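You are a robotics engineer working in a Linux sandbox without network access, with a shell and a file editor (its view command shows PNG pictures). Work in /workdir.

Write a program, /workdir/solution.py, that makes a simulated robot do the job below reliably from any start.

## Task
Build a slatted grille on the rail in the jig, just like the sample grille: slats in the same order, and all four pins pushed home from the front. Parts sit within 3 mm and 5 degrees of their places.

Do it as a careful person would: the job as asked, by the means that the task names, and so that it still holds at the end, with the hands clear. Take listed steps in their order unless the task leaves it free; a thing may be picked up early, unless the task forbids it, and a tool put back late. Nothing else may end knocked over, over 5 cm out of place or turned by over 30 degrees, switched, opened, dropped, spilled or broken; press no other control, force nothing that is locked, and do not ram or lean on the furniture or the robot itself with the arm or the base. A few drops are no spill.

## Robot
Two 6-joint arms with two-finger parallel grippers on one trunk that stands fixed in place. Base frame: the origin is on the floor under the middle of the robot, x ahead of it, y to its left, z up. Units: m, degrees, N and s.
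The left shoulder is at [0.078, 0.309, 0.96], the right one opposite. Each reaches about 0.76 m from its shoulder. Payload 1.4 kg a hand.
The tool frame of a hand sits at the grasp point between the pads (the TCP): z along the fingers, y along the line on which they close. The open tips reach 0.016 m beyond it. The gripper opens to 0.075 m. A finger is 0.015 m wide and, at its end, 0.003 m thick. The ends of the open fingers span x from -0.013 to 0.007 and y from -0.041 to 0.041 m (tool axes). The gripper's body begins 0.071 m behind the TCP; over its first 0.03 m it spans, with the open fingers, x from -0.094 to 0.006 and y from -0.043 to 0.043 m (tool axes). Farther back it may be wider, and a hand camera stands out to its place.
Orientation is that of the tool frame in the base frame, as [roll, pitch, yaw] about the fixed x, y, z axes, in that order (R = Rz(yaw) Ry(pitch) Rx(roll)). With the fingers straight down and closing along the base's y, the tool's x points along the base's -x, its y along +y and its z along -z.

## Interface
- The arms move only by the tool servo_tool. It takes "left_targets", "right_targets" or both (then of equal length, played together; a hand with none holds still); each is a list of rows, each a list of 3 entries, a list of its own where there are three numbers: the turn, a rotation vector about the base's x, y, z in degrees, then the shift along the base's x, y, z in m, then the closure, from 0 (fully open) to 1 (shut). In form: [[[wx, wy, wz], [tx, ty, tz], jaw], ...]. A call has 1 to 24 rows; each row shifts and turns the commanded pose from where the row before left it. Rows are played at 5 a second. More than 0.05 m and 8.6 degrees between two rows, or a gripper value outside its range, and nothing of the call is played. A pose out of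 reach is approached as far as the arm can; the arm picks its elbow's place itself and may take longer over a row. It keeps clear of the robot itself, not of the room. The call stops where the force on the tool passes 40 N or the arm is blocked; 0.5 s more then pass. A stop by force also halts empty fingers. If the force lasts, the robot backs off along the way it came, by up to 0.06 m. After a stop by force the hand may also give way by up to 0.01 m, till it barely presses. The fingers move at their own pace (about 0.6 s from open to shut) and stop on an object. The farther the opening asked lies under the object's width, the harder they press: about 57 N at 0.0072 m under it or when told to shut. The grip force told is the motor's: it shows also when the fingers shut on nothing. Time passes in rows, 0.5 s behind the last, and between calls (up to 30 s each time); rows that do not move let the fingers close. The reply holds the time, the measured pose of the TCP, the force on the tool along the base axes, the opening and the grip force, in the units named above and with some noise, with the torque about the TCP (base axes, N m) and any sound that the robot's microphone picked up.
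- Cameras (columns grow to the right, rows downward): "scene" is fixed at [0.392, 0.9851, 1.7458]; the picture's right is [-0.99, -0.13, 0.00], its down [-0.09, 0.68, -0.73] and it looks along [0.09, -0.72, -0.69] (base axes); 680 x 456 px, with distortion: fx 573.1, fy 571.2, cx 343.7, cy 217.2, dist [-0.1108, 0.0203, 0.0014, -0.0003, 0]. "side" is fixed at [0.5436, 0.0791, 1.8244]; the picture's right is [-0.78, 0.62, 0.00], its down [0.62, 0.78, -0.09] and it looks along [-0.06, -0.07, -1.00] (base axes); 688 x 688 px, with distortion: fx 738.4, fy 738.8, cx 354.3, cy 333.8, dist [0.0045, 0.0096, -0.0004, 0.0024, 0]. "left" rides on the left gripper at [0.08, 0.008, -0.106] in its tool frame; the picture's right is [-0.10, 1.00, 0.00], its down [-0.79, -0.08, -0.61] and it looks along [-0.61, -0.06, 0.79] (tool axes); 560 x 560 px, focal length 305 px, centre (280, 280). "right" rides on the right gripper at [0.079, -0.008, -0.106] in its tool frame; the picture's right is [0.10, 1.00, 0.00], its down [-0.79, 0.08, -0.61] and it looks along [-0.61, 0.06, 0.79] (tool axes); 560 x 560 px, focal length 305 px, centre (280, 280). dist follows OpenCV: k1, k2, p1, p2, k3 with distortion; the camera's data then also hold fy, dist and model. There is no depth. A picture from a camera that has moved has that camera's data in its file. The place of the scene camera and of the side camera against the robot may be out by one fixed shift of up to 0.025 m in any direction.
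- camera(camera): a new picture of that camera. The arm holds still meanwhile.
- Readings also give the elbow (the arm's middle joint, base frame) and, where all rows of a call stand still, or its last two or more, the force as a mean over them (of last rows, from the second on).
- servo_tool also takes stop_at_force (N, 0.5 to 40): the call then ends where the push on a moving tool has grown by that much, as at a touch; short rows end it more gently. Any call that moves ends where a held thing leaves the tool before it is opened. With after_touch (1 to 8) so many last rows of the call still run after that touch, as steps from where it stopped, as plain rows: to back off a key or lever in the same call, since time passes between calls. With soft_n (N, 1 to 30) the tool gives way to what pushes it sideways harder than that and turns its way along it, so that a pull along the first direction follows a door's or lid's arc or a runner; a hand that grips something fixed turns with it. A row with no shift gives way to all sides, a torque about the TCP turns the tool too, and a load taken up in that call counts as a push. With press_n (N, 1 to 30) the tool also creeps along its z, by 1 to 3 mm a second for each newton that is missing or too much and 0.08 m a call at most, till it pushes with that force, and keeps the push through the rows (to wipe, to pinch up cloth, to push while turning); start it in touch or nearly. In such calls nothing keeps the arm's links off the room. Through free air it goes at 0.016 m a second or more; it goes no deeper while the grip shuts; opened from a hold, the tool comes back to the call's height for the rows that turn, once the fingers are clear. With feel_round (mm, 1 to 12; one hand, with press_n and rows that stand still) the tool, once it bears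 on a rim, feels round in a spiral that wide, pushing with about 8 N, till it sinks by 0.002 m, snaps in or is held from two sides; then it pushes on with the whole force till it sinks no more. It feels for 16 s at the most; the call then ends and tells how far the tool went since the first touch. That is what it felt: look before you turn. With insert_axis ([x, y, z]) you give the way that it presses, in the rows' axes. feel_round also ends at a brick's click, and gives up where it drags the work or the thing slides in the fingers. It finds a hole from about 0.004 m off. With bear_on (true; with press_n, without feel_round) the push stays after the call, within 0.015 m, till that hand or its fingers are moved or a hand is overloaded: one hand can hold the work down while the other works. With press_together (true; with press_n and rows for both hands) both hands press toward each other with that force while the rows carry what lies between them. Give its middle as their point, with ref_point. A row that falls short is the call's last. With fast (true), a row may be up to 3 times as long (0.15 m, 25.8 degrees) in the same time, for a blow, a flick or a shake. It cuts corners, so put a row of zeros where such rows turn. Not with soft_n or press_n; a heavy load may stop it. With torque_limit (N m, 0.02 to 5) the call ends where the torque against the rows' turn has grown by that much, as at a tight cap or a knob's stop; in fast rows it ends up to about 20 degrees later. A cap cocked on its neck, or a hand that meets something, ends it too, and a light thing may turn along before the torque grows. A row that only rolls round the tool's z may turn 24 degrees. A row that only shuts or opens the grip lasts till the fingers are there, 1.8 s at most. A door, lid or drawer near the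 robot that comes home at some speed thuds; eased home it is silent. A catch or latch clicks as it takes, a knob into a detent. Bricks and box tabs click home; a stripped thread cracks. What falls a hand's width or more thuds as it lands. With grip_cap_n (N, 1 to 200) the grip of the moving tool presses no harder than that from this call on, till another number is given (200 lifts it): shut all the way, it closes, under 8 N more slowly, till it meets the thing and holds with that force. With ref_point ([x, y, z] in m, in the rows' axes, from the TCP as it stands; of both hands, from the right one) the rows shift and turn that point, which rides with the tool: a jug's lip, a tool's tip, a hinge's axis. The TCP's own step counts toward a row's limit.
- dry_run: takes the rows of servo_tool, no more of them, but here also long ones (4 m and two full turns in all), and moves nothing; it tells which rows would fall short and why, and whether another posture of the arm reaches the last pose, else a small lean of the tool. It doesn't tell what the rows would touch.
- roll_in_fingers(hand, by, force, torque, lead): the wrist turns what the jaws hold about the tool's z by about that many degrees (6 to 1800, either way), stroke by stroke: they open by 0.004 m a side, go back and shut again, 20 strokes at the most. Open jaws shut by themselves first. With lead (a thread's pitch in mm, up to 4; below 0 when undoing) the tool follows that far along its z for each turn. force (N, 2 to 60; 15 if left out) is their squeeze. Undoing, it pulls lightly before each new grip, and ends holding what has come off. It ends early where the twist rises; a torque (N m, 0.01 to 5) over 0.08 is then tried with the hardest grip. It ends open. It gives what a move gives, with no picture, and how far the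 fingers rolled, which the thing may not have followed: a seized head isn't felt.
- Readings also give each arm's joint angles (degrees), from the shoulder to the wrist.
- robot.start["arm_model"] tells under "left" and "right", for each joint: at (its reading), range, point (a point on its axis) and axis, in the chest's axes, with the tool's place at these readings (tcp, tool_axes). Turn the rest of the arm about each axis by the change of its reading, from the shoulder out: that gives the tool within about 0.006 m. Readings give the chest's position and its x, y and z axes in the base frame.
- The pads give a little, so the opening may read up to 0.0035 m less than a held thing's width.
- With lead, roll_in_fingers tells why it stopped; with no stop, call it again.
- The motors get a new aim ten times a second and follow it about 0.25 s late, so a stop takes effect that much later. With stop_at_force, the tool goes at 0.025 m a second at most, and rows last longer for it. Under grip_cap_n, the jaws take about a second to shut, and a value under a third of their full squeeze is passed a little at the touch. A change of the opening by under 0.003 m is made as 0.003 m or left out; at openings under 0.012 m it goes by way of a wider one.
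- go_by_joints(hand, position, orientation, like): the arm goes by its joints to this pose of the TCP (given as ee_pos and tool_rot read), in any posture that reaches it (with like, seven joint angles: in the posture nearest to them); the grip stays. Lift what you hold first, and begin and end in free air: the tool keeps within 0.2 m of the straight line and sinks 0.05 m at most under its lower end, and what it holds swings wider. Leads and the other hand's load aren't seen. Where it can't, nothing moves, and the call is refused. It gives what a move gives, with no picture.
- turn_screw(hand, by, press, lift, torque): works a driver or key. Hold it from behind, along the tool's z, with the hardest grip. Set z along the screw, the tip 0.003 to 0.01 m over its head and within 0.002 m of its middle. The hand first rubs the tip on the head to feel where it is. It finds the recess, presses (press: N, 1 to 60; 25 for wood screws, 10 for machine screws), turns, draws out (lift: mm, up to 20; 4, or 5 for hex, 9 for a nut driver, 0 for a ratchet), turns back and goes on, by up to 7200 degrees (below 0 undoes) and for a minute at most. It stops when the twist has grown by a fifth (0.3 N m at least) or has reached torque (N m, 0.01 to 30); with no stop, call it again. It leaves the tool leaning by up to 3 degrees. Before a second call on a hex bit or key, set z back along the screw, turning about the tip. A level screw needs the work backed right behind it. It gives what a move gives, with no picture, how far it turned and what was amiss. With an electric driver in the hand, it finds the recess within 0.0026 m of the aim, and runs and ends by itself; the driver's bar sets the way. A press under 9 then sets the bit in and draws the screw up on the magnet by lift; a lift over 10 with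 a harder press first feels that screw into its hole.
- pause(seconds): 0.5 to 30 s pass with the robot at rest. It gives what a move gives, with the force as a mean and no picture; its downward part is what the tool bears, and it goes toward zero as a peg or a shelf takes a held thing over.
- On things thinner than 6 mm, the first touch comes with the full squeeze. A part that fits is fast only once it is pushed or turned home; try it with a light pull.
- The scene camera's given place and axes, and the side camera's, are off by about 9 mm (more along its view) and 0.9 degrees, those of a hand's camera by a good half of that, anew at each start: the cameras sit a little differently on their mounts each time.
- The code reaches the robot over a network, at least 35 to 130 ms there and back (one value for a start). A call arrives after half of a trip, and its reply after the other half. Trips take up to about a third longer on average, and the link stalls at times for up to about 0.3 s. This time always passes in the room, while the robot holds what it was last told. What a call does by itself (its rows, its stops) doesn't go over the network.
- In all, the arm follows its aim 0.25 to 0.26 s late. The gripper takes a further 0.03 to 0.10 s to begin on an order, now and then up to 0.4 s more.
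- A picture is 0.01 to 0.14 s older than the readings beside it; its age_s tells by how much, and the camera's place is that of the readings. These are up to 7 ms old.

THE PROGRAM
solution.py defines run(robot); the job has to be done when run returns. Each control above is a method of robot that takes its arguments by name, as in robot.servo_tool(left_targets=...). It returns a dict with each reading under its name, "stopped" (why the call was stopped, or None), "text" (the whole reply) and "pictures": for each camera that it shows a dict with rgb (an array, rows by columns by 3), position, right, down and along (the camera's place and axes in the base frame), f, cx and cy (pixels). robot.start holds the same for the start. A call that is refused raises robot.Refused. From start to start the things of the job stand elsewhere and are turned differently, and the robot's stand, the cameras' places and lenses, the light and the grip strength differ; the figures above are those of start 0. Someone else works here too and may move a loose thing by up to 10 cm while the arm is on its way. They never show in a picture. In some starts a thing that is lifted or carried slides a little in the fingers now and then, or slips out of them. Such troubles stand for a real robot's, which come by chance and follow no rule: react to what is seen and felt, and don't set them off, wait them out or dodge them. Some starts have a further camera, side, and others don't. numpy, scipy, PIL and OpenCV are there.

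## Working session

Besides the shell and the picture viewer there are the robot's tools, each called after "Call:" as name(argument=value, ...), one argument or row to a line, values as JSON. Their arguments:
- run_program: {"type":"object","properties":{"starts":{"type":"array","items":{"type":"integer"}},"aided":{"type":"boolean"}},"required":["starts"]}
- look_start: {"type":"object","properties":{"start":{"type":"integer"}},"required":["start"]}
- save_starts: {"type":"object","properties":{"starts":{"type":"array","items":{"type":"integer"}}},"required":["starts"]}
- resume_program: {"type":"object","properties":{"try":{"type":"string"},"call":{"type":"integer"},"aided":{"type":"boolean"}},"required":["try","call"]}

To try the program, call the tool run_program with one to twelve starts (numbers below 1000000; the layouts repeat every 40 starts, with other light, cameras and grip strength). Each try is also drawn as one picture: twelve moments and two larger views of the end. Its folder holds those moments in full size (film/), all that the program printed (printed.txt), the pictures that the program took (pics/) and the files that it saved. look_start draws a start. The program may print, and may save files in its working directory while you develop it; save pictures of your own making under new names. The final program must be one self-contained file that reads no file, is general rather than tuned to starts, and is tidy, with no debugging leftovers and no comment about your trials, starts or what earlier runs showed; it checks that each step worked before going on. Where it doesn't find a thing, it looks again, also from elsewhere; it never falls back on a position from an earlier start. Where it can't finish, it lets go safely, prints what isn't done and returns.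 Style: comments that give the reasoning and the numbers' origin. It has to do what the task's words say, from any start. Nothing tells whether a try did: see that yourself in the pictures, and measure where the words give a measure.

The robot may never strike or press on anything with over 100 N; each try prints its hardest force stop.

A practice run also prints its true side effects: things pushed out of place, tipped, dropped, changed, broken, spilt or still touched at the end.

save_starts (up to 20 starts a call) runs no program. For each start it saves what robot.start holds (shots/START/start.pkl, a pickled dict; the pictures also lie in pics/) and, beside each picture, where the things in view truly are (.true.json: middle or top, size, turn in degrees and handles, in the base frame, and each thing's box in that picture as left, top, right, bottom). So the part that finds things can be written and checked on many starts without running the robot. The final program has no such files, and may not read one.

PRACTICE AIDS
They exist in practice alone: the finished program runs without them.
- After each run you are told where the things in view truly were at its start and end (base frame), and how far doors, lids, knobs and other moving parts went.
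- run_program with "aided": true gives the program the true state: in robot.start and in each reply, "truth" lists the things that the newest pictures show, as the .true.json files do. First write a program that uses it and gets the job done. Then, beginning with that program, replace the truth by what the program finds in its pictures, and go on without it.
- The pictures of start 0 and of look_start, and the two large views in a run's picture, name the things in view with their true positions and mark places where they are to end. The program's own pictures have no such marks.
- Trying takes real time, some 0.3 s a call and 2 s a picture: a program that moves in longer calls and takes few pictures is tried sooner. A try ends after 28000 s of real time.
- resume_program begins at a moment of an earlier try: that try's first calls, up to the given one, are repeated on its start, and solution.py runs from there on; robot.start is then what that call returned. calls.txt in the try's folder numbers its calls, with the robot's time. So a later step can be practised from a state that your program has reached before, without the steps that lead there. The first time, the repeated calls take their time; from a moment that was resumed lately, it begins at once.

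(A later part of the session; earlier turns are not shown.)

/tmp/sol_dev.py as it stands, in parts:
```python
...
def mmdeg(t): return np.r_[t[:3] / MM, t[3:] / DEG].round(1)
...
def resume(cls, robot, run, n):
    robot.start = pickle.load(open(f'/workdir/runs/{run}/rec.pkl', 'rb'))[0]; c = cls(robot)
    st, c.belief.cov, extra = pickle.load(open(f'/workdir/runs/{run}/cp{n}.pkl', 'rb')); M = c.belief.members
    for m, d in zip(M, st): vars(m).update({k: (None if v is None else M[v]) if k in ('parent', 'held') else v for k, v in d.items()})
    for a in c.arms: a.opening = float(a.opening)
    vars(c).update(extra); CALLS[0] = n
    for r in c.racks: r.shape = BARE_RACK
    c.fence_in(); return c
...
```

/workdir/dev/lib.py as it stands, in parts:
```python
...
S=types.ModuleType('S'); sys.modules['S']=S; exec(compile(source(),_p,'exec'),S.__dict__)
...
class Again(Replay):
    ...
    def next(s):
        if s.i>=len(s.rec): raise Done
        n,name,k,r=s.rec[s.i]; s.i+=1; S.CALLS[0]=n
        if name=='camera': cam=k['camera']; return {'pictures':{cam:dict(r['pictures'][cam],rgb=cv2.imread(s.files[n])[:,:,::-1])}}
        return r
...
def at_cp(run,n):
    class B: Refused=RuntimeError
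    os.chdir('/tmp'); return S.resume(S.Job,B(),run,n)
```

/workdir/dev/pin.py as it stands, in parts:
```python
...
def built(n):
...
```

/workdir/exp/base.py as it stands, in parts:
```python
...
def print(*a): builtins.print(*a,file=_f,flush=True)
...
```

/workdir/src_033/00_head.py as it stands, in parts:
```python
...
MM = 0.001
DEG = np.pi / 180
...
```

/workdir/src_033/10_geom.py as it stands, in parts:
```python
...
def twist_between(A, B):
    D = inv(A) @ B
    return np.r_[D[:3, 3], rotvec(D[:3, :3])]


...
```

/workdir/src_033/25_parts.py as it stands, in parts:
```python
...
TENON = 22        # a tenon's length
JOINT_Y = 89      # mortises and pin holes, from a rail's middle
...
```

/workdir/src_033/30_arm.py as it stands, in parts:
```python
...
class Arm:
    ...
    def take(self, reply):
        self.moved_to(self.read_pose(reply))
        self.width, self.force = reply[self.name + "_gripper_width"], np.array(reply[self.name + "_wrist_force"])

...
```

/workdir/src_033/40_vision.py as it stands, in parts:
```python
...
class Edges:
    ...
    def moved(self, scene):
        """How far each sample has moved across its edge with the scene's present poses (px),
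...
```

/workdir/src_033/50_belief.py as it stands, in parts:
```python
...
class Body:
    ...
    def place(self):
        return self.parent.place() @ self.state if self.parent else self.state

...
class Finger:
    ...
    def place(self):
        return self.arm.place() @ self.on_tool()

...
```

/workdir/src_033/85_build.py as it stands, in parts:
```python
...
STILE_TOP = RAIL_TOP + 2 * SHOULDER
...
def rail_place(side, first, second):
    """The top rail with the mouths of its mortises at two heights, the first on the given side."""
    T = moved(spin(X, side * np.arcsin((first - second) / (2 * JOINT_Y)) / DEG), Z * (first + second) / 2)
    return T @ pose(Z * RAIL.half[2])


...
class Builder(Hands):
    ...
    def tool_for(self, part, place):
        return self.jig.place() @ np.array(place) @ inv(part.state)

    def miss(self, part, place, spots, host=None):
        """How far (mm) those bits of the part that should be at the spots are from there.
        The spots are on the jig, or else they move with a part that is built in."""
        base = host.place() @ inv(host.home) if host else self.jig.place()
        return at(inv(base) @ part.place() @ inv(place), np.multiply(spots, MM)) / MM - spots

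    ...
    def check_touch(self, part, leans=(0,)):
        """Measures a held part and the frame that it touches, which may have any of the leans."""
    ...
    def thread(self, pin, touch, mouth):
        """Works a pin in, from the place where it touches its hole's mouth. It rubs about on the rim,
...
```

```bash
cd /workdir
./rg 033_start148 690 752 150 | grep -v -E 'settle| mv ' | cut -c1-150 | head -70; ./rg 033_start148 846 850 260; grep -E '^\[(875|900|901)\]' runs/033_start148/out.txt | cut -c1-260
```

```text
[692] pic r cam [ 0.6 -1. -1.8 0.2 0.1 0. ] st:0.95 st:0.80 besl:1.00
[692] pic l cam [ 2. -2. -1.2 0.2 0.2 0. ] ji:0.92 st:0.95 st:0.94 tora:0.96 besl:0.97 besl:0.92 besl:0.81 besl:0.76 whsl:0.91 whsl:0.99 whsl:0.88 whs
[698] pic r cam [ 0.1 0.2 0.4 -0. 0. 0. ] st:0.96 st:0.92 besl:0.98 whsl:0.95
[698] pic l cam [ 1.5 -0.8 -0.7 0.1 0.2 0.1] ji:0.94 st:0.95 st:0.94 tora:0.96 besl:0.98 besl:0.92 besl:0.78 besl:0.90 whsl:0.92 whsl:0.98 whsl:0.90 w
[698] AIM [ 0.6 1.4 10.8] [ 1.4 0.1 11. ]
[700] PECK 0 [0. 0. 0.] [0. 0. 0.] [ 2.5 -2.2 -2. ]
[701] PECK 1 [-0.4 0. 0. ] [-1.2 0. 0. ] [ 0.3 -1.4 -2.9]
[702] PECK 2 [0.1 0. 0. ] [-1.6 0. 0. ] [-0.3 -1.7 -2.9]
[703] PECK 3 [0.6 0. 0. ] [-1.4 0. 0. ] [ 1.9 -2. -3.3]
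[706] pic r cam [-0.2 0.8 1.5 -0.2 -0. 0. ] st:0.97 st:0.89 besl:0.99 besl:0.88 whsl:0.41
[706] pic l cam [ 1.1 -0.6 -0.6 0.1 0.1 0. ] ji:0.93 st:0.97 st:0.89 tora:0.89 besl:0.87 besl:0.92 besl:0.78 besl:0.91 whsl:0.92 whsl:0.99 whsl:0.90 w
[706] SEEN [ 4.2 0.6 -0.9] [ 4.2 -1.5 -0.6]
[707] PECK 4 [-1.2 0. 0. ] [-1.4 0. 0. ] [-2. -2.1 -2.5]
[708] PECK 5 [1.1 0. 0. ] [-1. 0. 0.] [ 2. -1. -2.9]
[709] PECK 6 [-0.4 0. 0. ] [-1.4 0. 0. ] [ 0.8 -1.1 -2.6]
[710] PECK 7 [-0.7 0. 0. ] [-2. 0. 0.] [ 1.3 -2. -2. ]
[713] pic r cam [-0.2 0.7 1.4 -0.1 -0. -0. ] st:0.97 st:0.87 besl:0.99 besl:0.84 whsl:0.46
[713] pic l cam [ 0.8 -0.4 -0.4 0. 0.1 0. ] ji:0.92 st:0.97 st:0.91 tora:0.99 besl:0.89 besl:0.91 besl:0.77 besl:0.90 whsl:0.91 whsl:0.98 whsl:0.89 wh
[713] SEEN [ 5.1 0.6 -0.7] [ 4.7 -1.4 -0.4]
[714] PECK 8 [1.6 0. 0. ] [-2. 0. 0.] [ 3.1 -1.4 -2.2]
[715] PECK 9 [-1.7 0. 0. ] [-2.8 0. 0. ] [-2. 1. -2.1]
[716] PECK 10 [0.8 0. 0. ] [-2.6 0. 0. ] [-0.2 1.8 -3.1]
[717] PECK 11 [0.6 0. 0. ] [-2.1 0. 0. ] [ 0.8 0.8 -3.1]
[720] pic r cam [ 0.3 -0.1 -0.2 0. 0. 0. ] st:0.91 st:0.83 besl:1.00 besl:0.76 whsl:0.36
[720] SURPRISE 0.82 [0.92]
[720] pic l cam [ 1.3 -0.6 0.1 0. 0. 0. ] ji:0.94 st:0.96 st:0.91 tora:0.91 besl:0.91 besl:0.92 besl:0.79 besl:0.90 whsl:0.93 whsl:0.97 whsl:0.90 whsl
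[720] SEEN [ 2.4 4.8 -0.5] [ 6.6 4.8 -0.5]
[721] PECK 12 [0. 0. 0.] [-2.1 0. 0. ] [ 0.3 1.3 -2.5]
[722] PECK 13 [0.6 0. 0. ] [-2.2 0. 0. ] [-0.9 1.9 -2.2]
[723] PECK 14 [-0.5 0. 0. ] [-1.5 0. 0. ] [-0.5 0.4 -2.8]
[724] PECK 15 [-0.1 0. 0. ] [-1.4 0. 0. ] [-1.1 1.2 -2.8]
[727] SURPRISE 0.65 [0.79 0.46 0.81 0.76 0.45]
[727] pic r cam [ 0.7 0.1 1.8 -0.3 0.1 0.1] st:0.96 st:0.87 besl:0.96 besl:0.84 whsl:0.46
[727] pic l cam [ 0.4 -0. 0.3 0. -0. -0. ] ji:0.94 st:0.95 st:0.80 tora:0.91 besl:0.90 besl:0.90 besl:0.60 besl:0.79 whsl:0.89 whsl:0.97 whsl:0.89 whs
[727] SEEN [-1.3 1.3 -0.2] [6.4 1.9 0.2]
[728] PECK 16 [0.9 0. 0. ] [-1.4 0. 0. ] [ 1. 1.4 -1.8]
[729] PECK 17 [-1.3 0. 0. ] [-1.5 0. 0. ] [-1.1 -1.1 -1.8]
[730] PECK 18 [1. 0. 0.] [-1.6 0. 0. ] [-0.7 0.7 -1.9]
[731] PECK 19 [-0.1 0. 0. ] [-0.8 0. 0. ] [-1.4 0.6 -2.3]
[734] pic r cam [ 0.6 -1.1 -2. 0.2 -0. -0. ] st:0.94 st:0.95 besl:1.00 besl:0.95 whsl:0.57
[734] pic l cam [ 0. -0. 0.1 0. 0. -0. ] ji:0.92 st:0.98 st:0.88 tora:0.91 besl:0.94 besl:0.93 besl:0.80 besl:0.90 whsl:0.90 whsl:0.97 whsl:0.90 whsl:
[734] SEEN [-8. 2.1 -0.5] [-8.1 2.5 -0.3]
[735] PECK 20 [-1.1 0. 0. ] [-0.8 0. 0. ] [-0.9 -0.1 -2.2]
[736] PECK 21 [1.8 0. 0. ] [-0.8 0. 0. ] [ 1.9 0.9 -1.6]
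[737] PECK 22 [-1.6 0. 0. ] [-0.9 0. 0. ] [-2.2 1.6 -2.2]
[738] PECK 23 [0.4 0. 0. ] [-0.5 0. 0. ] [-0.4 2.1 -2.2]
[741] pic r cam [ 0.1 -0.5 -1.1 0.1 0. -0.1] st:0.97 st:0.91 besl:0.98 besl:0.88 whsl:0.52
[741] pic l cam [-0.4 -0.2 0. 0.1 -0. -0. ] ji:0.91 st:0.95 st:0.92 tora:0.90 besl:0.87 besl:0.95 besl:0.85 besl:0.91 whsl:0.96 whsl:0.97 whsl:0.89 wh
[741] SEEN [1.4 3.3 0.1] [-6.8 3.8 0.1]
[741] TROUBLE the beech slat didn't go in advance>add>set_slat>seek
[741] CHECKPOINT trouble
[742] HELD right 1 0.5
[743] view left cost 5.8
[746] pic r cam [-0.2 -0.7 -1.5 0.1 0. -0.1] st:0.96 st:0.82 besl:1.00
[746] SURPRISE 0.4 [0.71 0.44 0.44 0.34 0.4 ]
[746] pic l cam [-1.2 -5.5 -0.9 0.7 -0.3 0.2] st:0.81 st:0.19 tora:1.00 besl:0.92 whsl:0.62
[746] DOUBT stile 0.53
[746] view left cost 0.8
[748] SURPRISE 0.52 [0.85 0.85 0.85 0.85 0.85]
[748] pic l cam [ 1.9 -3.1 -0.3 -0. 0.3 0. ] ji:0.94 st:0.97 st:0.84 tora:0.93 besl:0.83 besl:1.00 besl:0.20 besl:0.99 whsl:0.41 whsl:0.97 whsl:0.89 w
[748] PROUD stile 0.83 [[7.9, 1.5, 1.7]]
[748] view left cost 2.6
[750] pic l cam [-0.6 -1. 0.1 0.1 -0.1 -0.1] ji:0.97 st:1.00 st:0.68 besl:0.75 besl:0.97 besl:0.98 besl:0.71 besl:1.00 whsl:0.92 whsl:1.00 whsl:0.89 w
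[750] confirm stile 0.68 0.87 [ 1.2 1.5 0.2 -0.7 -0.3 -2. ]
[750] pic l cam [-0. -0. 0.1 -0. -0. -0. ] ji:0.97 st:0.90 besl:0.74 besl:0.97 besl:1.00 besl:0.91 besl:1.00 whsl:0.99 whsl:1.00 whsl:0.96 wasl:1.00 p
[750] PROUD stile 0.89 [[9.3, -0.3, 0.7]]
[750] TROUBLE the stile is not where it was bring>undisturbed>proud>lose
[750] CHECKPOINT trouble
[846] mv l 10 t=1936 err [0.1 1.2 1.5] F [1.0, 0.9, 3.8] w 5.8 0.1 
[847] pic l cam [-0.3 -3.1 -0. 0.1 -0.2 -0.3] ji:0.79 besl:1.00 besl:0.00 besl:0.51 whsl:0.67 wasl:0.32 pi:0.99 pi:0.98 pi:0.99 pi:0.98
[847] view left cost 2.4
[848] mv l 13 t=1941 err [-4.1 40. 11.8] F [-6.2, 5.1, 4.2] w 6.0 1.1 
[848] TROUBLE the left arm was stopped on its way find_parts>search>view>travel
[848] CHECKPOINT trouble
[848] view left cost 1.9
[849] mv l 9 t=1944 err [ 7.1 -39.9 -11.7] F [2.7, -1.9, 0.6] w 5.8 0.0 
[849] TROUBLE the left arm was stopped on its way find_again>search>view>travel
[849] CHECKPOINT trouble
[849] view left cost 0.8
[850] mv l 9 t=1946 err [-3.8 0. -0.9] F [-3.5, 2.3, -1.6] w 5.8 0.1 
[875]  mv l 14 t=2011 err [244.7 282.4 -19.7] J [2938  112  166 -877 4009 -871] F [-7.3, 1.7, -1.6] w 5.8 0.0 stopped in row 10 (left hand): the force on the tool passed its limit at 40 N (the readings are from after the stop); the commanded pose is now the me
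[875] TROUBLE the left arm was stopped on its way find_again>search>view>travel
[875] CHECKPOINT trouble
[875] view left cost 1.1
[900]  mv l 12 t=2073 err [213.4 187.3  26.7] J [ 1826    52  -101 -2299  3545   347] F [2.4, 3.1, 0.6] w 6.3 2.4 stopped in row 11 (left hand): the force on the tool passed its limit at 41 N (the readings are from after the stop); the commanded pose is now th
[900] TROUBLE the left arm was stopped on its way find_again>search>view>travel
[900] CHECKPOINT trouble
[900] view left cost 0.9
[901]  mv l 7 t=2075 err [-20.  -29.2 -11.6] J [-197  316 -275  664 -489 -429] F [-10.2, -0.2, -3.1] w 5.8 0.1  ['stops so far: 2, the hardest at 41 N']
[901] TROUBLE the left arm was stopped on its way find_again>search>view>travel
[901] CHECKPOINT trouble
[901] view left cost 0.8
```

```bash
cd /workdir && ./rg 033_start126 735 890 110 | grep -E 'AIM|PECK|SEEN|HELD|TROUBLE' | cut -c1-100 | head -62; sed -n 1,246p src/30_arm.py | grep -v '^$' | sed -n 1,135p
```

```text
[752] HELD left -1 0.4
[761] AIM [-0.1 -2.9 4.6] [-0.6 -3.7 4.4]
[764] PECK 0 [0. 0. 0.] [0. 0. 0.] [ 0.6 -1.2 0. ]
[765] PECK 1 [-0.4 0.4 0. ] [-0.3 0.6 0. ] [-0.2 -0.4 -0. ]
[766] PECK 2 [ 0.1 -0.8 0. ] [-0.4 1. 0. ] [ 0.3 -2.4 -0.3]
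[767] PECK 3 [0.6 0.8 0. ] [-0.5 1.8 0. ] [-0.2 -0.6 0. ]
[770] SEEN [ 1.3 -2.9 1. ] [-0. -3.4 1. ]
[771] PECK 4 [-1.2 -0.2 0. ] [-0.5 1.8 0. ] [ -2.5 -0.3 -10.8]
[774] SEEN [ 3.1 -0.8 -13. ] [ 0.4 0.2 -13.2]
[775] PECK 0 [0. 0. 0.] [0. 0. 0.] [ 1.7 -0.7 0.7]
[776] PECK 1 [-0.4 0.4 0. ] [-0.8 0.4 0. ] [-0.2 -1.3 1.2]
[777] PECK 2 [ 0.1 -0.8 0. ] [-1. 1.2 0. ] [ 0.7 -0.8 0.7]
[778] PECK 3 [0.6 0.8 0. ] [-1.3 1.2 0. ] [ 1.4 -0.5 0.8]
[781] SEEN [ 3.3 -2.3 0.5] [ 4.1 -1.7 0.4]
[782] PECK 4 [-1.2 -0.2 0. ] [-1.3 1.2 0. ] [-1.4 -0.5 0.5]
[783] PECK 5 [ 1.1 -0.7 0. ] [-1.2 1.3 0. ] [ 0.5 -0.4 0.6]
[784] PECK 6 [-0.4 1.4 0. ] [-0.9 1.2 0. ] [-0.6 0.1 0.1]
[785] PECK 7 [-0.7 -1.4 0. ] [-0.8 1.8 0. ] [-1.1 -0.3 0.4]
[788] SEEN [-0.2 -2.1 -0.2] [ 0.5 -1.5 -0.4]
[789] PECK 8 [1.6 0.6 0. ] [-0.8 1.8 0. ] [1.3 0.1 0.7]
[790] PECK 9 [-1.7 0.7 0. ] [-0.6 2.1 0. ] [-2. -0.1 0.5]
[791] PECK 10 [ 0.8 -1.7 0. ] [-0.4 2.5 0. ] [ 0.6 -0.3 0.4]
[792] PECK 11 [0.6 1.9 0. ] [-0.4 1.8 0. ] [0.1 1.2 0.5]
[795] SEEN [ 0.8 -2.3 -0.2] [ 1.4 -1.7 -0.3]
[796] PECK 12 [0. 0. 0.] [-0.4 1.8 0. ] [-0.5 0.1 0.3]
[797] PECK 13 [ 0.6 -0.1 0. ] [-0.1 1.7 0. ] [ 0.3 -0. 0.7]
[798] PECK 14 [-0.5 0.7 0. ] [0.1 1.6 0. ] [-0.9 0.8 0.8]
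[799] PECK 15 [-0.1 -1. 0. ] [0.3 1.6 0. ] [-0.2 0.2 0.3]
[802] SEEN [ 0.3 -2.1 -0.2] [ 1. -1.3 -0.2]
[803] PECK 16 [0.9 0.8 0. ] [0.3 1.6 0. ] [0.7 0.8 0.8]
[804] PECK 17 [-1.3 0.1 0. ] [0.4 1.6 0. ] [-1.4 0.6 0.9]
[805] PECK 18 [ 1. -1. 0.] [0.4 1.3 0. ] [1.6 0.5 0.5]
[806] PECK 19 [-0.1 1.6 0. ] [0.2 0.5 0. ] [-0.2 1.9 0.8]
[809] SEEN [ 0.3 -2.3 -0.2] [ 1.1 -1.7 -0.6]
[810] PECK 20 [-1.1 -1.3 0. ] [0.2 0.5 0. ] [-1.3 -0.3 0.3]
[811] PECK 21 [1.8 0.2 0. ] [0.3 0. 0. ] [1.5 0.2 0. ]
[812] PECK 22 [-1.6 1.1 0. ] [0.4 0. 0. ] [-1.5 0.5 0.1]
[813] PECK 23 [ 0.4 -1.9 0. ] [0.4 0.3 0. ] [ 0.4 -0.4 0.4]
[816] SEEN [ 0.6 -2.1 -0.3] [ 1.2 -1.6 -0.7]
[816] TROUBLE the top rail didn't go in advance>add>set_rail>seek
[817] HELD left -1 0.4
[826] AIM [-0.9 -2.8 2.4] [-1.6 -3.7 2.7]
[828] PECK 0 [0. 0. 0.] [0. 0. 0.] [0. 0.1 0.6]
[829] PECK 1 [-0.4 0.4 0. ] [-0. -0. 0.] [-0.6 -0.2 -0.2]
[830] PECK 2 [ 0.1 -0.8 0. ] [0.1 0.2 0. ] [ 0.5 0.1 -0.4]
[831] PECK 3 [0.6 0.8 0. ] [-0.1 -0.2 0. ] [ 1.1 1.2 -0.6]
[834] SEEN [ 2. -1.4 -0.4] [ 1.4 -2. -0.3]
[835] PECK 4 [-1.2 -0.2 0. ] [-0.1 -0.2 0. ] [-1.3 -0.9 -0.3]
[836] PECK 5 [ 1.1 -0.7 0. ] [-0.1 0.1 0. ] [ 1.8 0. -0.8]
[837] PECK 6 [-0.4 1.4 0. ] [-0.4 -0.3 0. ] [-0.3 0.9 -0.6]
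[838] PECK 7 [-0.7 -1.4 0. ] [-0.4 -0. 0. ] [-0.6 -1.7 -0.6]
[841] SEEN [ 0.4 -4. -0.5] [ 0.4 -4.6 -0.5]
[842] PECK 8 [1.6 0.6 0. ] [-0.4 -0. 0. ] [ 1.4 -0.1 0.3]
[843] PECK 9 [-1.7 0.7 0. ] [-0.3 0.3 0. ] [ -2.5 2.6 -12.1]
[846] SEEN [ 0.2 0.1 -14. ] [ -0.4 0.3 -13.4]
[847] PECK 0 [0. 0. 0.] [0. 0. 0.] [0.5 0.5 0.7]
[848] PECK 1 [-0.4 0.4 0. ] [-0.3 -0.2 0. ] [0.3 1. 0.2]
[849] PECK 2 [ 0.1 -0.8 0. ] [-0.6 -0.5 0. ] [ 0. -0.4 0.7]
[850] PECK 3 [0.6 0.8 0. ] [-0.6 -0.7 0. ] [1.1 1.3 0.1]
[853] SEEN [ 1.5 -1.6 -0.4] [ 2.1 -0.9 -0.5]
[854] PECK 4 [-1.2 -0.2 0. ] [-0.6 -0.7 0. ] [-1.4 -0. 0.2]
[855] PECK 5 [ 1.1 -0.7 0. ] [-0.5 -0.8 0. ] [1.5 0.4 0.3]
# ----------------------------------------------------------------------------
# The arms: their shapes, their kinematics, and how they differ from their readings
# ----------------------------------------------------------------------------
TIP = np.array([(6.5, 0, 14.1), (-5.5, 0, 14.1)]) * MM  # the corners of a fingertip
PAD = 9 * MM * Z                                        # the middle of what it grips with
def finger_shape(side):
    """A finger in the tool frame of the shut hand: a wedge with its flat back to the camera.
    The outline of that back, (y, z) below, was measured in the pictures of both hands."""
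    outline = [(1.4, 14.1), (6.1, -14.3), (21.4, -50.8), (23.1, -62)]
    far = [-5.5, -31.5, -82, -97]
    shape = Shape()
    for (y0, z0), (y1, z1), x0, x1 in zip(outline, outline[1:], far, far[1:]):
        shape.hull([(x, side * w, z) for y, z, back in ((y0, z0, x0), (y1, z1, x1))
                    for x in (6.5, back) for w in (0, y)], ROBOT)
        if z1 > -60:
            shape.line((6.5, side * y0, z0), (6.5, side * y1, z1), X, side * Y, ROBOT)
    return shape.bulk((7, -96), (-side * 38, side * 24), (-62, -76), ROBOT).done()
def palm_shape():
    """The gripper's plate and motors, and the camera on its rod, in the tool frame."""
    shape = Shape().bulk((7, -96), 48, (-69, -98), ROBOT)
    return shape.hull([(x - 44, y, z) for x, y in ring(33, 8) for z in (-98, -200)], ROBOT).done()
FINGERS = {side: finger_shape(side) for side in (1, -1)}
PALM = palm_shape()
LENS = Shape().bulk((64, 106), 26, (-94, -138), ROBOT).bulk((-20, 70), 14, (-106, -126), ROBOT).done()
WRIST = Shape().bulk((-35, 40), 44, 38, ROBOT).bulk((10, 108), 35, (25, 85), ROBOT).done()
FOREARM, UPPER_ARM = (Shape().hull([(x, y, z) for y, z in ring(46, 8) for x in (start, 285)], ROBOT).done()
                      for start in (-45, 30))
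FULL_OPENING = 75 * MM
def chain(root, lengths, q):
    """The six link frames. Each link runs along its x; all angles zero is stretched out ahead.
    The joints turn about z (shoulder), three times y, z (wrist) and x (roll)."""
    frames, T = [], root
    for axis, length, angle in zip("zyyyzx", (0, *lengths, 0), q):
        c, s = math.cos(angle), math.sin(angle)
        if axis == "y":
            step = [[c, 0, s, length], [0, 1, 0, 0], [-s, 0, c, 0], [0, 0, 0, 1]]
        elif axis == "z":
            step = [[c, -s, 0, length], [s, c, 0, 0], [0, 0, 1, 0], [0, 0, 0, 1]]
        else:
            step = [[1, 0, 0, length], [0, c, -s, 0], [0, s, c, 0], [0, 0, 0, 1]]
        T = T @ np.array(step)
        frames.append(T)
    return frames
def unchain(root, lengths, last):
    """The angles that put the last link at the given pose(s). Within the joints' ranges there
    is one answer; out of reach, the elbow comes out straight."""
    T = inv(root) @ last
    x, y, z = np.moveaxis(T[..., :3, 3], -1, 0)
    swing = np.arctan2(y, x)
    c, s = np.cos(swing)[..., None], np.sin(swing)[..., None]
    ahead, aside = c * T[..., 0, :3] + s * T[..., 1, :3], c * T[..., 1, :3] - s * T[..., 0, :3]
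    pitch = np.arctan2(-T[..., 2, 0], ahead[..., 0])
    offset, upper, fore, wrist = lengths
    out, down = np.hypot(x, y) - offset - wrist * np.cos(pitch), -z - wrist * np.sin(pitch)
    elbow = np.arccos(np.clip((out ** 2 + down ** 2 - upper ** 2 - fore ** 2) / (2 * upper * fore), -1, 1))
    lift = np.arctan2(down, out) - np.arctan2(fore * np.sin(elbow), upper + fore * np.cos(elbow))
    return np.stack([swing, lift, elbow, pitch - lift - elbow, np.arcsin(np.clip(aside[..., 0], -1, 1)),
                     np.arctan2(-aside[..., 2], aside[..., 1])], -1)
class Arm:
    """Joint angles q are always those of the readings; poses are the true ones unless they are
    called read. The difference is a table of errors, which the pictures keep improving."""
    OFFSET, SAG, FLOP, WANDER, PLAY, ROOT, MOUNT, JITTER = range(8)
    # What to expect of each row before the first picture, from calibrations of these arms.
    SPREAD = np.array([
        np.array([.5, .8, .8, 2.5, 2.5, 2.5]) * DEG,      # each joint's zero
        np.array([0, .015, .015, .1, .25, .3]) * DEG,     # its give per N m of gravity
        np.array([0, 0, 0, .05, .06, .06]) * DEG,         # its backlash, as gravity takes that up
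        np.array([.03, .03, .03, .05, .05, .05]) * DEG,   # what is left, changing with the posture
        np.array([.13, .02, .02, .05, .05, .06]) * DEG,   # loose backlash, changing with any move
        np.r_[[6 * MM] * 3, [0.4 * DEG] * 3],             # where the arm is bolted on
        np.r_[4 * MM, 4 * MM, 7 * MM, [0.45 * DEG] * 3],  # the camera on its mount
        np.array([.25, .25, .25, 0, 0, .3]) * MM])        # each picture's own shift; last, the opening
    USUAL = np.zeros_like(SPREAD)
    USUAL[[SAG, FLOP, ROOT]] = np.array([[0, .042, .03, .38, .55, .2], [0, 0, 0, .13, .1, .08],
                                         [0, 0, 0, 0, -0.9, 0]]) * DEG
    SURPRISE = np.array([.4, .4, .4, .8, .8, .8]) * DEG  # what is left at the worst
    EASY = np.array([0, -50, 80, 20, 0, 0]) * DEG       # the middle of the working postures
    STIFFNESS = np.array([80, 80, 80, 10, 10, 10])      # N m per radian, from the force readings
    LEVERS = np.array([0.6, 0.6, 0.45, 0.25, 0.2, 0.13])  # most that the hand moves per radian, m
    def __init__(self, name, start, belief):
        self.name, self.side = name, 1 if name == "left" else -1
        model = start["arm_model"][name]
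        used = np.any(model["axis"], axis=1)
        axes, points = np.array(model["axis"])[used], np.add(model["point"], start["chest position"])[used]
        tool = from_axes(np.add(model["tcp"], start["chest position"]), model["tool_axes"])
        wrist = points[4] + axes[4] * np.dot(points[5] - points[4], axes[4])
        self.root = pose([*points[0, :2], points[1, 2]])
        self.lengths = np.linalg.norm(np.diff([self.root[:3, 3], *points[1:4], wrist], axis=0), axis=1)
        self.flange = spin(Y, 90) @ pose(-at(inv(tool), wrist))
        self.q = self.angles(tool)
        signs = np.sign(np.sum(self.axes(chain(self.root, self.lengths, self.q)) * axes, 1))
        travel = (np.array(model["range"]) - np.array(model["at"])[:, None])[used] * DEG
        self.low, self.high = np.sort(self.q[:, None] + signs[:, None] * travel).T
        self.low[2] = 24 * DEG  # with the elbow straighter, the hand strays from its readings
        self.parked = np.array([self.side * 15, -115, 95, 75, 0, 0]) * DEG  # drawn back, high and aside
        self.command = self.read_pose(start)
        self.mount = inv(self.command) @ camera_pose(start["pictures"][name])
        self.width = self.opening = start[name + "_gripper_width"]
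        self.held = None
        # How far the joints settle from their commands here, and how far those lie beyond, to push.
        self.droop = self.lean = np.zeros(6)
        self.belief = belief
        self.index = belief.add(self, self.SPREAD.size).reshape(self.SPREAD.shape)
        self.forget()
    def forget(self):
        self.state, self.sighted = self.USUAL.copy(), False
        self.belief.loosen(self.index.ravel(), np.diag(self.SPREAD.ravel() ** 2), keep=0)
    def read_pose(self, reply):
        turn = Rotation.from_euler("xyz", reply[self.name + "_tool_rot"], degrees=True)
        return pose(reply[self.name + "_ee_pos"], turn.as_matrix())
    def angles(self, read):
        return unchain(self.root, self.lengths, read @ inv(self.flange))
    def as_read(self, q):
        return chain(self.root, self.lengths, q)[-1] @ self.flange
    @staticmethod
    def axes(frames):
        return np.array([T[:3, column] for T, column in zip(frames, (2, 1, 1, 1, 2, 0))])
    def factors(self, q):
        """What each row of joint errors is multiplied by. The gravity torques are those of
        links of 1.2 and 1 kg and a wrist and hand of 1.5 kg; only their proportions matter."""
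        _, lift, elbow, bend, yaw, roll = np.moveaxis(q, -1, 0)
        pitch = lift + elbow + bend
        factors = np.ones(q.shape[:-1] + (5, 6))
        torque = factors[..., self.SAG, :]
        torque[..., 5] = 0.06 * (np.cos(pitch) * np.sin(roll) - np.sin(pitch) * np.sin(yaw) * np.cos(roll))
        torque[..., 4] = -0.5 * np.sin(pitch) * np.sin(yaw)
        torque[..., 3] = np.cos(pitch) * (1.07 + 0.5 * np.cos(yaw)) + 0.23 * np.sin(pitch)
        torque[..., 2] = torque[..., 3] + 5.1 * np.cos(lift + elbow)
        torque[..., 1] = torque[..., 2] + 8.2 * np.cos(lift)
        factors[..., self.FLOP, :] = np.tanh(torque / 0.1)
        return factors
    def error(self, q):
        return np.sum(self.factors(q) * self.state[:5], -2)
    def build(self):
        return nudged(self.root, self.state[self.ROOT]), self.lengths
```

```bash
cd /workdir && cat > /tmp/t.py <<'EOF'
from lib import *
from S import *
for n in (816,888,965,1039,1121):
    c=at_cp('033_start126',n); p=c.parts[2]; tips=STILE_TOP+TENON
    for side in (1,-1):
        t=rail_place(side,tips-8,tips); f=np.array([0,side*JOINT_Y,tips-8]); st=[s for s in c.parts[:2] if s.home[1,3]*side>0][0]
        print(n,side,c.miss(p,t,f).round(1),c.miss(p,t,f,st).round(1),end='  ')
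    print()
EOF
cp /tmp/t.py dev/t.py; ./py dev/t.py; for a in "126 1270 1340" "126 1440 1514" "163 850 929" "184 820 894"; do set -- $a; ./rg 033_start$1 $2 $3 110 | grep -E 'AIM|RUB|HELD|TROUBLE' | cut -c1-80 | tail -12; done
```

```text
816 1 [ 0.6 -2.1  7.7] [ 1.2 -1.6  7.3]  816 -1 [ 2.6 -2.1 -0.3] [ 0.4  0.1 -0.7]  
888 1 [ 5.3 -2.1  7.7] [ 6.  -1.2  7.6]  888 -1 [ 5.5 -2.2  0.1] [0.4 0.1 0. ]  
965 1 [-1.7 -1.7  7.8] [ 0.5 -0.8  7.8]  965 -1 [-0.1 -1.6 -2.3] [ 0.4  0.3 -2.6]  
1039 1 [ 0.1 -2.   7.2] [ 0.9 -1.9  7.2]  1039 -1 [ 0.6 -2.  -1.6] [ 0.2  0.1 -1.5]  
1121 1 [ 1.7 -2.1  7.3] [ 1.9 -1.5  7.1]  1121 -1 [ 3.4 -2.1  0.1] [0.7 0.1 0. ]  
[1298] RUB 4 [ -2.7 -0.9 -11.1] [ -2.7 -0.9 -11.1] [ -2.7 -0.7 -10.6]
[1302] AIM [-6.2 -1.1 -1.4] [-6.2 -1.1 -1.4]
[1307] RUB 5 [ -2.6 -2.1 -10.9] [ -2.6 -2.1 -10.9] [ -2.5 -1.9 -10.4]
[1310] AIM [-5.2 0.4 -1.9] [-5.2 0.4 -1.9]
[1315] RUB 6 [ -2.5 -2.1 -11. ] [ -2.5 -2.1 -11. ] [ -2.5 -1.8 -10.5]
[1318] AIM [-4.8 -0.5 -1.5] [-4.8 -0.5 -1.5]
[1323] RUB 7 [-2.5 -2.5 -9.7] [-2.5 -2.5 -9.7] [-2.5 -2.2 -9.1]
[1327] AIM [-5.8 -1.8 -0.2] [-5.8 -1.8 -0.2]
[1332] RUB 8 [ -2.4 -2.4 -10. ] [ -2.4 -2.4 -10. ] [-2.4 -2.1 -9.5]
[1335] AIM [-5.4 -0.3 -1.4] [-5.4 -0.3 -1.4]
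[1340] RUB 9 [ 6.7 -0.9 -0.4] [ 6.7 -0.9 -0.4] [ 6.7 -0.8 -0.3]
[1340] TROUBLE the pin didn't go in advance>add>set_pin>thread
[1465] RUB 4 [-2. -4.4 -7. ] [-2. -4.4 -7. ] [-2. -4.1 -6.9]
[1468] AIM [-6.1 0.2 -3.5] [-6.1 0.2 -3.5]
[1475] RUB 5 [-1.9 -7.4 -6.2] [-1.9 -7.4 -6.2] [-1.9 -6.9 -6. ]
[1478] AIM [-5.5 -0.3 -2.4] [-5.5 -0.3 -2.4]
[1483] RUB 6 [-0.9 -6.2 -7.9] [-0.9 -6.2 -7.9] [-0.9 -5.7 -7.5]
[1488] AIM [-6.8 -2.1 -1. ] [-6.8 -2.1 -1. ]
[1493] RUB 7 [-1.4 -6. -7.4] [-1.4 -6. -7.4] [-1.4 -5.4 -7.1]
[1498] AIM [-7.3 -1.4 -1.5] [-7.3 -1.4 -1.5]
[1503] RUB 8 [-0.7 -5.9 -8.7] [-0.7 -5.9 -8.7] [-0.7 -5.2 -8.2]
[1507] AIM [-7.6 -2.3 -1.1] [-7.6 -2.3 -1.1]
[1514] RUB 9 [ 6.4 -1.6 0.4] [ 6.4 -1.6 0.4] [ 6.4 -1.5 0.3]
[1514] TROUBLE the pin didn't go in advance>add>set_pin>thread
[886] RUB 3 [11.7 0.5 0.5] [ 1. -0.1 0.3] [ 1. 0.2 -0.6]
[890] AIM [-6.8 3.9 0. ] [-6.3 4. 0.2]
[896] RUB 4 [11.5 4. -2.5] [-1.4 4.3 -3.2] [-1.4 4.1 -4.3]
[899] AIM [-7.3 3.9 -2.4] [-7. 4.3 -2.3]
[904] RUB 5 [11.9 0.4 0.2] [ 0.4 -0. -0.2] [ 0.4 0.1 -1.4]
[907] AIM [-6.9 3. -2.4] [-6.6 3.1 -2.4]
[913] RUB 6 [11.2 2.1 -0.3] [-0.9 2.2 -0.9] [-0.9 2.2 -2.1]
[916] AIM [-8.1 2.4 -0.3] [-7.8 2.6 -0.3]
[921] RUB 7 [10. 0.6 0.2] [ 3.1 0. -0.2] [ 3.1 0.4 -0.8]
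[925] RUB 8 [10.4 -0.8 -0.3] [ 2.9 -1.2 -0.5] [ 3. -0.4 -1.2]
[929] RUB 9 [11.6 -1.9 -0.7] [ 3.6 -2.6 -1.1] [ 3.6 -2.1 -1.9]
[929] TROUBLE the pin didn't go in advance>add>set_pin>thread
[852] RUB 4 [14.3 1.6 -3.6] [-0.7 2.6 -4. ] [-0.7 2.6 -5.1]
[855] AIM [-5.1 2.7 -2.1] [-5.9 3.2 -1.8]
[862] RUB 5 [13.5 1.9 -1.9] [-0.7 2.6 -2.3] [-0.7 2.3 -3.6]
[865] AIM [-5.9 2.1 -1.1] [-6.5 2.6 -0.7]
[870] RUB 6 [13.7 2.4 -3.2] [-0.8 3.4 -3.6] [-0.7 3.1 -4.7]
[873] AIM [-6. 3.6 -2.3] [-6.6 4.2 -2.1]
[878] RUB 7 [13.4 3.1 -1.5] [-0.8 4.1 -2. ] [-0.8 3.7 -3.1]
[881] AIM [-5.8 3. -3.7] [-6.3 3.7 -3.5]
[886] RUB 8 [13. 2. -4.1] [-0.8 2.8 -4.6] [-0.7 2.7 -5.7]
[889] AIM [-5.3 4.2 -3.5] [-5.9 4.9 -3.1]
[894] RUB 9 [14.2 2.8 -3.6] [-0.9 3.9 -4. ] [-0.8 3.6 -5.1]
[894] TROUBLE the pin didn't go in advance>add>set_pin>thread
```

```bash
cd /workdir && awk -F'[][]' '$2>=870 && $2<=886' runs/033_start184/out.txt | cut -c1-135 | sed 's/  */ /g'; sed -n '/def build/,$p' src/30_arm.py | grep -v '^$' | sed -n 1,75p
```

```text
[870] pic l cam [ 0.2 -0.2 -0.4 0.1 0. -0. ] F:0.98 F:0.92 ji:0.84 sagr:0.90 st:0.94 st:0.92 tora:1.00 besl:0.98 besl:0.99 besl:0.9
[870] pic r cam [ 0.3 -0.2 -0.1 0. 0. 0. ] F:0.98 F:1.00 sagr:1.00 pibl:1.00 st:0.96 tora:0.98 besl:0.98 besl:1.00 besl:1.00 whsl
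[870] RUB 6 [13.7 2.4 -3.2] [-0.8 3.4 -3.6] [-0.7 3.1 -4.7]
[871] mv l 12 t=1783 err [-2.4 0.5 -2.2] J [-22 8 68 -78 16 -4] F [-0.9, 0.1, -1.2] w 11.5 53.1 
[871] settle [-0.1 1.2 -0.2]
[873] pic l cam [ 0.4 -0.9 -0.3 0.1 0.1 -0. ] F:0.98 F:0.95 ji:0.93 sagr:0.85 st:0.92 st:1.00 tora:0.95 besl:0.90 besl:0.99 besl:0.9
[873] pic r cam [ 0.1 -0.2 -0.1 0. 0. -0. ] F:0.96 F:1.00 sagr:1.00 st:0.97 tora:0.99 besl:1.00 besl:0.99 besl:1.00 whsl:1.00 whsl
[873] AIM [-6. 3.6 -2.3] [-6.6 4.2 -2.1]
[874] mv l 9 t=1787 err [-2.8 0.8 -1.8] J [-25 -18 67 -34 25 -14] F [0.3, -1.1, -0.8] w 11.5 53.0 
[874] settle [-0.6 1.3 0.1]
[875] mv l 24 t=1792 err [-0.9 -0.1 -3. ] J [ 0 11 32 2 -25 15] F [3.4, -2.5, -2.4] w 11.5 53.0 
[876] mv l 22 t=1797 err [-3.1 -1.1 -1.1] J [-41 7 63 -90 20 26] F [0.1, 0.0, -2.4] w 11.5 53.0 
[877] lean 0.0 0.24
[877] lean 0.8 0.27
[877] lean 1.6 0.96
[877] lean 2.4000000000000004 0.98
[877] lean 3.2 0.98
[877] lean 4.0 0.98
[878] pic l cam [-0.1 -0.9 -0.8 0.2 0. -0. ] F:0.98 F:0.95 ji:0.83 sagr:0.91 st:0.94 st:0.84 tora:0.93 besl:0.96 besl:0.99 besl:0.9
[878] pic r cam [ 0.2 -0.3 -0.1 0. 0. 0. ] F:0.99 F:1.00 sagr:1.00 st:0.98 tora:0.97 besl:0.99 besl:0.99 besl:1.00 whsl:1.00 whsl
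[878] RUB 7 [13.4 3.1 -1.5] [-0.8 4.1 -2. ] [-0.8 3.7 -3.1]
[879] mv l 12 t=1802 err [-2.2 0.1 -3.6] J [-31 26 51 -44 40 -9] F [0.5, -0.4, -0.5] w 11.5 52.9 
[879] settle [-0.2 0.2 -1.7]
[881] pic l cam [ 0.2 -1.4 -0.5 0.2 0. -0. ] F:0.98 F:0.96 ji:0.92 sagr:0.85 st:0.92 st:1.00 tora:0.95 besl:0.93 besl:0.98 besl:0.9
[881] pic r cam [ 0.2 -0.2 -0. 0. 0.1 -0. ] F:0.96 F:1.00 sagr:1.00 st:0.95 tora:0.98 besl:1.00 besl:0.99 besl:1.00 whsl:1.00 whsl
[881] AIM [-5.8 3. -3.7] [-6.3 3.7 -3.5]
[882] mv l 9 t=1806 err [-2.4 0.4 -2.9] J [-24 15 62 -62 20 -15] F [0.3, 0.7, -0.7] w 11.5 52.9 
[882] settle [-0.3 0.6 -1. ]
[883] mv l 24 t=1811 err [ 0.5 1.8 -3.8] J [ 21 63 35 -83 2 29] F [4.2, -3.3, -1.9] w 11.5 52.8 
[884] mv l 22 t=1816 err [-2.3 -0.4 -3.5] J [-23 21 59 -50 4 10] F [0.0, -0.9, -1.0] w 11.5 52.7 
[885] lean 0.0 0.26
[885] lean 0.8 0.26
[885] lean 1.6 0.96
[885] lean 2.4000000000000004 0.97
[885] lean 3.2 0.98
[885] lean 4.0 0.99
[886] pic l cam [ 0.1 -0.6 -0.3 0.1 0. -0. ] F:0.98 F:0.94 ji:0.85 sagr:0.90 st:0.93 st:0.91 tora:1.00 besl:0.95 besl:0.99 besl:0.9
[886] pic r cam [ 0.2 -0.3 -0.1 0. 0. 0. ] F:0.99 F:1.00 sagr:1.00 st:0.95 tora:0.98 besl:0.99 besl:1.00 besl:1.00 whsl:1.00 whsl
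[886] RUB 8 [13. 2. -4.1] [-0.8 2.8 -4.6] [-0.7 2.7 -5.7]
    def build(self):
        return nudged(self.root, self.state[self.ROOT]), self.lengths
    def frames(self, q):
        return chain(*self.build(), q + self.error(q))
    def place(self, q=None):
        """The tool's true pose."""
        return self.frames(self.q if q is None else q)[-1] @ self.flange
    def aim(self):
        """The true pose that the tool was last sent to."""
        return self.place(self.angles(self.command) + self.droop - self.lean)
    def leaning(self, point, force):
        """How far the commands must lie beyond the joints for a force at a point."""
        frames = self.frames(self.q)
        levers = point - np.array(frames)[:, :3, 3]
        return np.sum(self.axes(frames) * np.cross(levers, force), 1) / self.STIFFNESS
    def solve(self, tool):
        """The angles for true pose(s) of the tool; see room() for whether they can be reached."""
        q = true = unchain(*self.build(), tool @ inv(self.flange))
        for _ in range(3):
            q = true - self.error(q)
        return q
    def room(self, q):
        """The least angle left to a joint's end, by the readings or in truth."""
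        true = q + self.error(q)
        return np.minimum(np.minimum(q, true) - self.low, self.high - np.maximum(q, true)).min(-1)
    def lens(self):
        """The camera's true pose in the tool frame."""
        return nudged(self.mount, self.state[self.MOUNT]) @ pose(self.state[self.JITTER, :3])
    def derivative(self, size):
        """The tool's twist by each unknown of the belief."""
        frames = self.frames(self.q)
        back = inv(frames[-1] @ self.flange)
        frames = [back @ T for T in frames]
        axes = self.axes(frames)
        joints = np.c_[np.cross([T[:3, 3] for T in frames], axes), axes].T
        own = np.zeros((6,) + self.state.shape)
        own[:, :5] = joints[:, None] * self.factors(self.q)
        own[:, self.ROOT] = adjoint(back @ self.build()[0])
        full = np.zeros((6, size))
        full[:, self.index] = own
        return full
    corrected = staticmethod(np.add)
    def take(self, reply):
        self.moved_to(self.read_pose(reply))
        self.width, self.force = reply[self.name + "_gripper_width"], np.array(reply[self.name + "_wrist_force"])
    def moved_to(self, read):
        """Takes a new reading. What the error table doesn't model fades with the way gone."""
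        q = self.angles(read)
        way = np.abs(q - self.q).max() / DEG
        for row, keep in ((self.WANDER, np.exp(-way / 40)), (self.PLAY, np.exp(-way)), (self.JITTER, 0)):
            self.state[row] *= keep
            self.belief.loosen(self.index[row], np.diag((1 - keep ** 2) * self.SPREAD[row] ** 2), keep)
        self.q = q
    def shapes(self, q, width):
        """From the fingers back to the upper arm."""
        frames = self.frames(q)
        return hand_shapes(frames[-1] @ self.flange, width) \
            + [(WRIST, frames[3]), (FOREARM, frames[2]), (UPPER_ARM, frames[1])]
    def clearance(self, space, q, enough, width=None):
        """The arm's least gap to a space and to its own upper arm. Without a width for the
        fingers, the hand is taken as it is, with what it holds."""
        *shapes, (_, upper) = self.shapes(q, self.width if width is None else width)
        tool = shapes[2][1]
        if width is None and self.held:
            shapes.append((self.held.shape, tool @ self.held.state))
        return space.clearance(shapes, min(enough, UPPER_ARM.solids[0].distance(LENS.corners, inv(upper) @ tool)))
def hand_shapes(tool, width):
    return [(FINGERS[side], tool @ pose(Y * side * width / 2)) for side in (1, -1)] \
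        + [(PALM, tool), (LENS, tool)]
def camera_pose(data):
    return from_axes(data["position"], [data["right"], data["down"], data["along"]])
```

```bash
cd /workdir && cat > dev/t.py <<'EOF'
from lib import *
from S import *
run='033_start184'; R=Again(run); c=S.resume(S.Job,R,run,894); R.i=870
pin=c.arms[0].held; arm=c.arms[0]; mouth=pin.home[:3,3]/MM; touch=moved(pin.home,-17*X)
def show(t): print(t.ljust(8),S.CALLS[0],'tip',c.miss(pin,touch,mouth).round(1),'tool',mmdeg(twist_between(c.tool_for(pin,touch),arm.place())),'hold',mmdeg(twist_between(h0,pin.state)),'jig',mmdeg(twist_between(j0,c.jig.place()))[:3],'play',(arm.state[4]/DEG).round(2),'wan',(arm.state[3]/DEG).round(2))
h0=pin.state; j0=c.jig.place(); print((arm.q/DEG).round(), arm.place()[:3,:3].round(2))
for name in ('settle','check_touch'):
    def wrap(f,name=name):
        def g(*a): 
            f(*a); show(name[:7])
            if S.CALLS[0]>885: raise Done
        return g
    setattr(c,name,wrap(getattr(c,name)))
try: c.thread(pin,touch,mouth)
except Done: pass
EOF
./py dev/t.py
```

```text
[-41. -75. 126. -45.  18. 100.] [[ 0.4  -0.01  0.92]
 [ 0.89 -0.24 -0.39]
 [ 0.23  0.97 -0.08]]Traceback (most recent call last):
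  File "/workdir/dev/t.py", line 14, in <module>
    try: c.thread(pin,touch,mouth)
         ~~~~~~~~^^^^^^^^^^^^^^^^^
  File "/tmp/sol_dev.py", line 2431, in thread
    self.settle(pin.parent, self.tool_for(pin, moved(touch, -6 * X)))
    ~~~~~~~~~~~^^^^^^^^^^^^^^^^^^^^^^^^^^^^^^^^^^^^^^^^^^^^^^^^^^^^^^
  File "/workdir/dev/t.py", line 10, in g
    f(*a); show(name[:7])
    ~^^^^
  File "/tmp/sol_dev.py", line 1471, in settle
    self.slide(arm, tools, np.r_[np.zeros(count), np.linspace(shake, 0.1, 8)])
    ~~~~~~~~~~^^^^^^^^^^^^^^^^^^^^^^^^^^^^^^^^^^^^^^^^^^^^^^^^^^^^^^^^^^^^^^^^
  File "/tmp/sol_dev.py", line 1456, in slide
    return self.play(arm, postures - arm.droop + leans + np.outer(swing, self.SHAKE))
           ~~~~~~~~~^^^^^^^^^^^^^^^^^^^^^^^^^^^^^^^^^^^^^^^^^^^^^^^^^^^^^^^^^^^^^^^^^
  File "/tmp/sol_dev.py", line 1386, in play
    each.take(reply)
    ~~~~~~~~~^^^^^^^
  File "/tmp/sol_dev.py", line 536, in take
    self.moved_to(self.read_pose(reply))
                  ~~~~~~~~~~~~~~^^^^^^^
  File "/tmp/sol_dev.py", line 452, in read_pose
    turn = Rotation.from_euler("xyz", reply[self.name + "_tool_rot"], degrees=True)
                                      ~~~~~^^^^^^^^^^^^^^^^^^^^^^^^^
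KeyError: 'left_tool_rot'
```

```bash
cd /workdir && cat > dev/t.py <<'EOF'
from lib import *
from S import *
run='033_start184'; R=Again(run); c=S.resume(S.Job,R,run,894); R.i=870
pin=c.arms[0].held; arm=c.arms[0]; mouth=pin.home[:3,3]/MM; touch=moved(pin.home,-17*X)
def show(t): print(t.ljust(5),S.CALLS[0],'tip',c.miss(pin,touch,mouth).round(1),'tool',mmdeg(twist_between(c.tool_for(pin,touch),arm.place())),'hold',mmdeg(twist_between(h0,pin.state)),'play',(arm.state[4]/DEG*100).round(),'wan',(arm.state[3]/DEG*100).round())
h0=pin.state
while R.i<886:
    if R.rec[R.i][1]=='camera': c.check_touch(pin,[3.6] if c.miss(pin,touch,mouth)[0]>5 else [0]); show('pic')
    else: r=R.next(); [a.take(r) for a in c.arms]; show('mv')
EOF
./py dev/t.py | sed 's/  */ /g'
```

```text
mv 871 tip [-6.1 1.3 -0.5] tool [-1.2 -0.3 -6.1 0.8 -0.3 0.1] hold [0. 0. 0. 0. 0. 0.] play [ 0. -0. -0. -0. 0. -0.] wan [ 4. -11. -8. -3. -3. -6.]
pic 873 tip [-5.9 3.6 -2.4] tool [ 0.7 -2.8 -6.7 0.5 -0.4 0.1] hold [-0. -0.1 -0.3 -0.3 -0.2 -0. ] play [11. -1. -2. -4. -1. -2.] wan [ 5. -12. -9. -4. -3. -6.]
mv 874 tip [-3.9 0.7 -0.4] tool [-0.9 -0.1 -3.8 0.7 -0.1 0.2] hold [-0. -0.1 -0.3 -0.3 -0.2 -0. ] play [ 3. -0. -0. -1. -0. -1.] wan [ 5. -12. -9. -4. -3. -6.]
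mv 875 tip [ 6.1 0.8 -0.3] tool [ 3.2 -0.4 5.3 0.4 -0.3 -0.1] hold [-0. -0.1 -0.3 -0.3 -0.2 -0. ] play [ 1. -0. -0. -0. -0. -0.] wan [ 5. -12. -9. -4. -3. -6.]
mv 876 tip [13. -0.8 0.8] tool [ 4.7 0.8 12.2 0.3 -0.2 0.5] hold [-0. -0.1 -0.3 -0.3 -0.2 -0. ] play [ 0. -0. -0. -0. -0. -0.] wan [ 4. -11. -8. -4. -3. -6.]
pic 878 tip [13.5 3.1 -1.3] tool [ 7.5 -2.1 11.4 0.3 0.6 0.6] hold [ 0.1 -0. -0.1 0.3 -0.5 -0.1] play [13. -1. -0. -1. 1. -3.] wan [ 5. -12. -9. -4. -3. -6.]
mv 879 tip [-6.1 0.2 -1.7] tool [-2.6 -1.5 -5.5 0.4 0. 0.5] hold [ 0.1 -0. -0.1 0.3 -0.5 -0.1] play [ 1. -0. -0. -0. 0. -0.] wan [ 5. -11. -8. -3. -2. -6.]
pic 881 tip [-5.7 3. -3.6] tool [-0.2 -3.9 -6.2 0.5 -0.4 0.4] hold [-0. -0.3 -0.3 -0.3 -0.2 -0.2] play [18. -1. -2. -3. -1. 0.] wan [ 5. -12. -9. -4. -3. -6.]
mv 882 tip [-3.8 -0.2 -1.3] tool [-1.8 -1. -3.3 0.3 -0.2 0.3] hold [-0. -0.3 -0.3 -0.3 -0.2 -0.2] play [ 6. -0. -1. -1. -0. 0.] wan [ 5. -12. -9. -4. -3. -6.]
mv 883 tip [7.3 1.4 2.5] tool [ 4.5 1.9 6. -0.1 0.3 0. ] hold [-0. -0.3 -0.3 -0.3 -0.2 -0.2] play [ 1. -0. -0. -0. -0. 0.] wan [ 5. -11. -9. -4. -3. -6.]
mv 884 tip [13.5 -0.4 -1.9] tool [ 4.6 -1.8 12.7 0.5 -0.3 0.6] hold [-0. -0.3 -0.3 -0.3 -0.2 -0.2] play [ 0. -0. -0. -0. -0. 0.] wan [ 5. -11. -8. -4. -3. -5.]
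pic 886 tip [13. 2. -4.1] tool [ 6.1 -4.4 11.5 0.6 -0.2 0.6] hold [-0. -0.1 -0.2 -0.2 -0.2 -0.3] play [ 8. -1. -1. -1. -0. -3.] wan [ 5. -12. -9. -4. -3. -6.]
```

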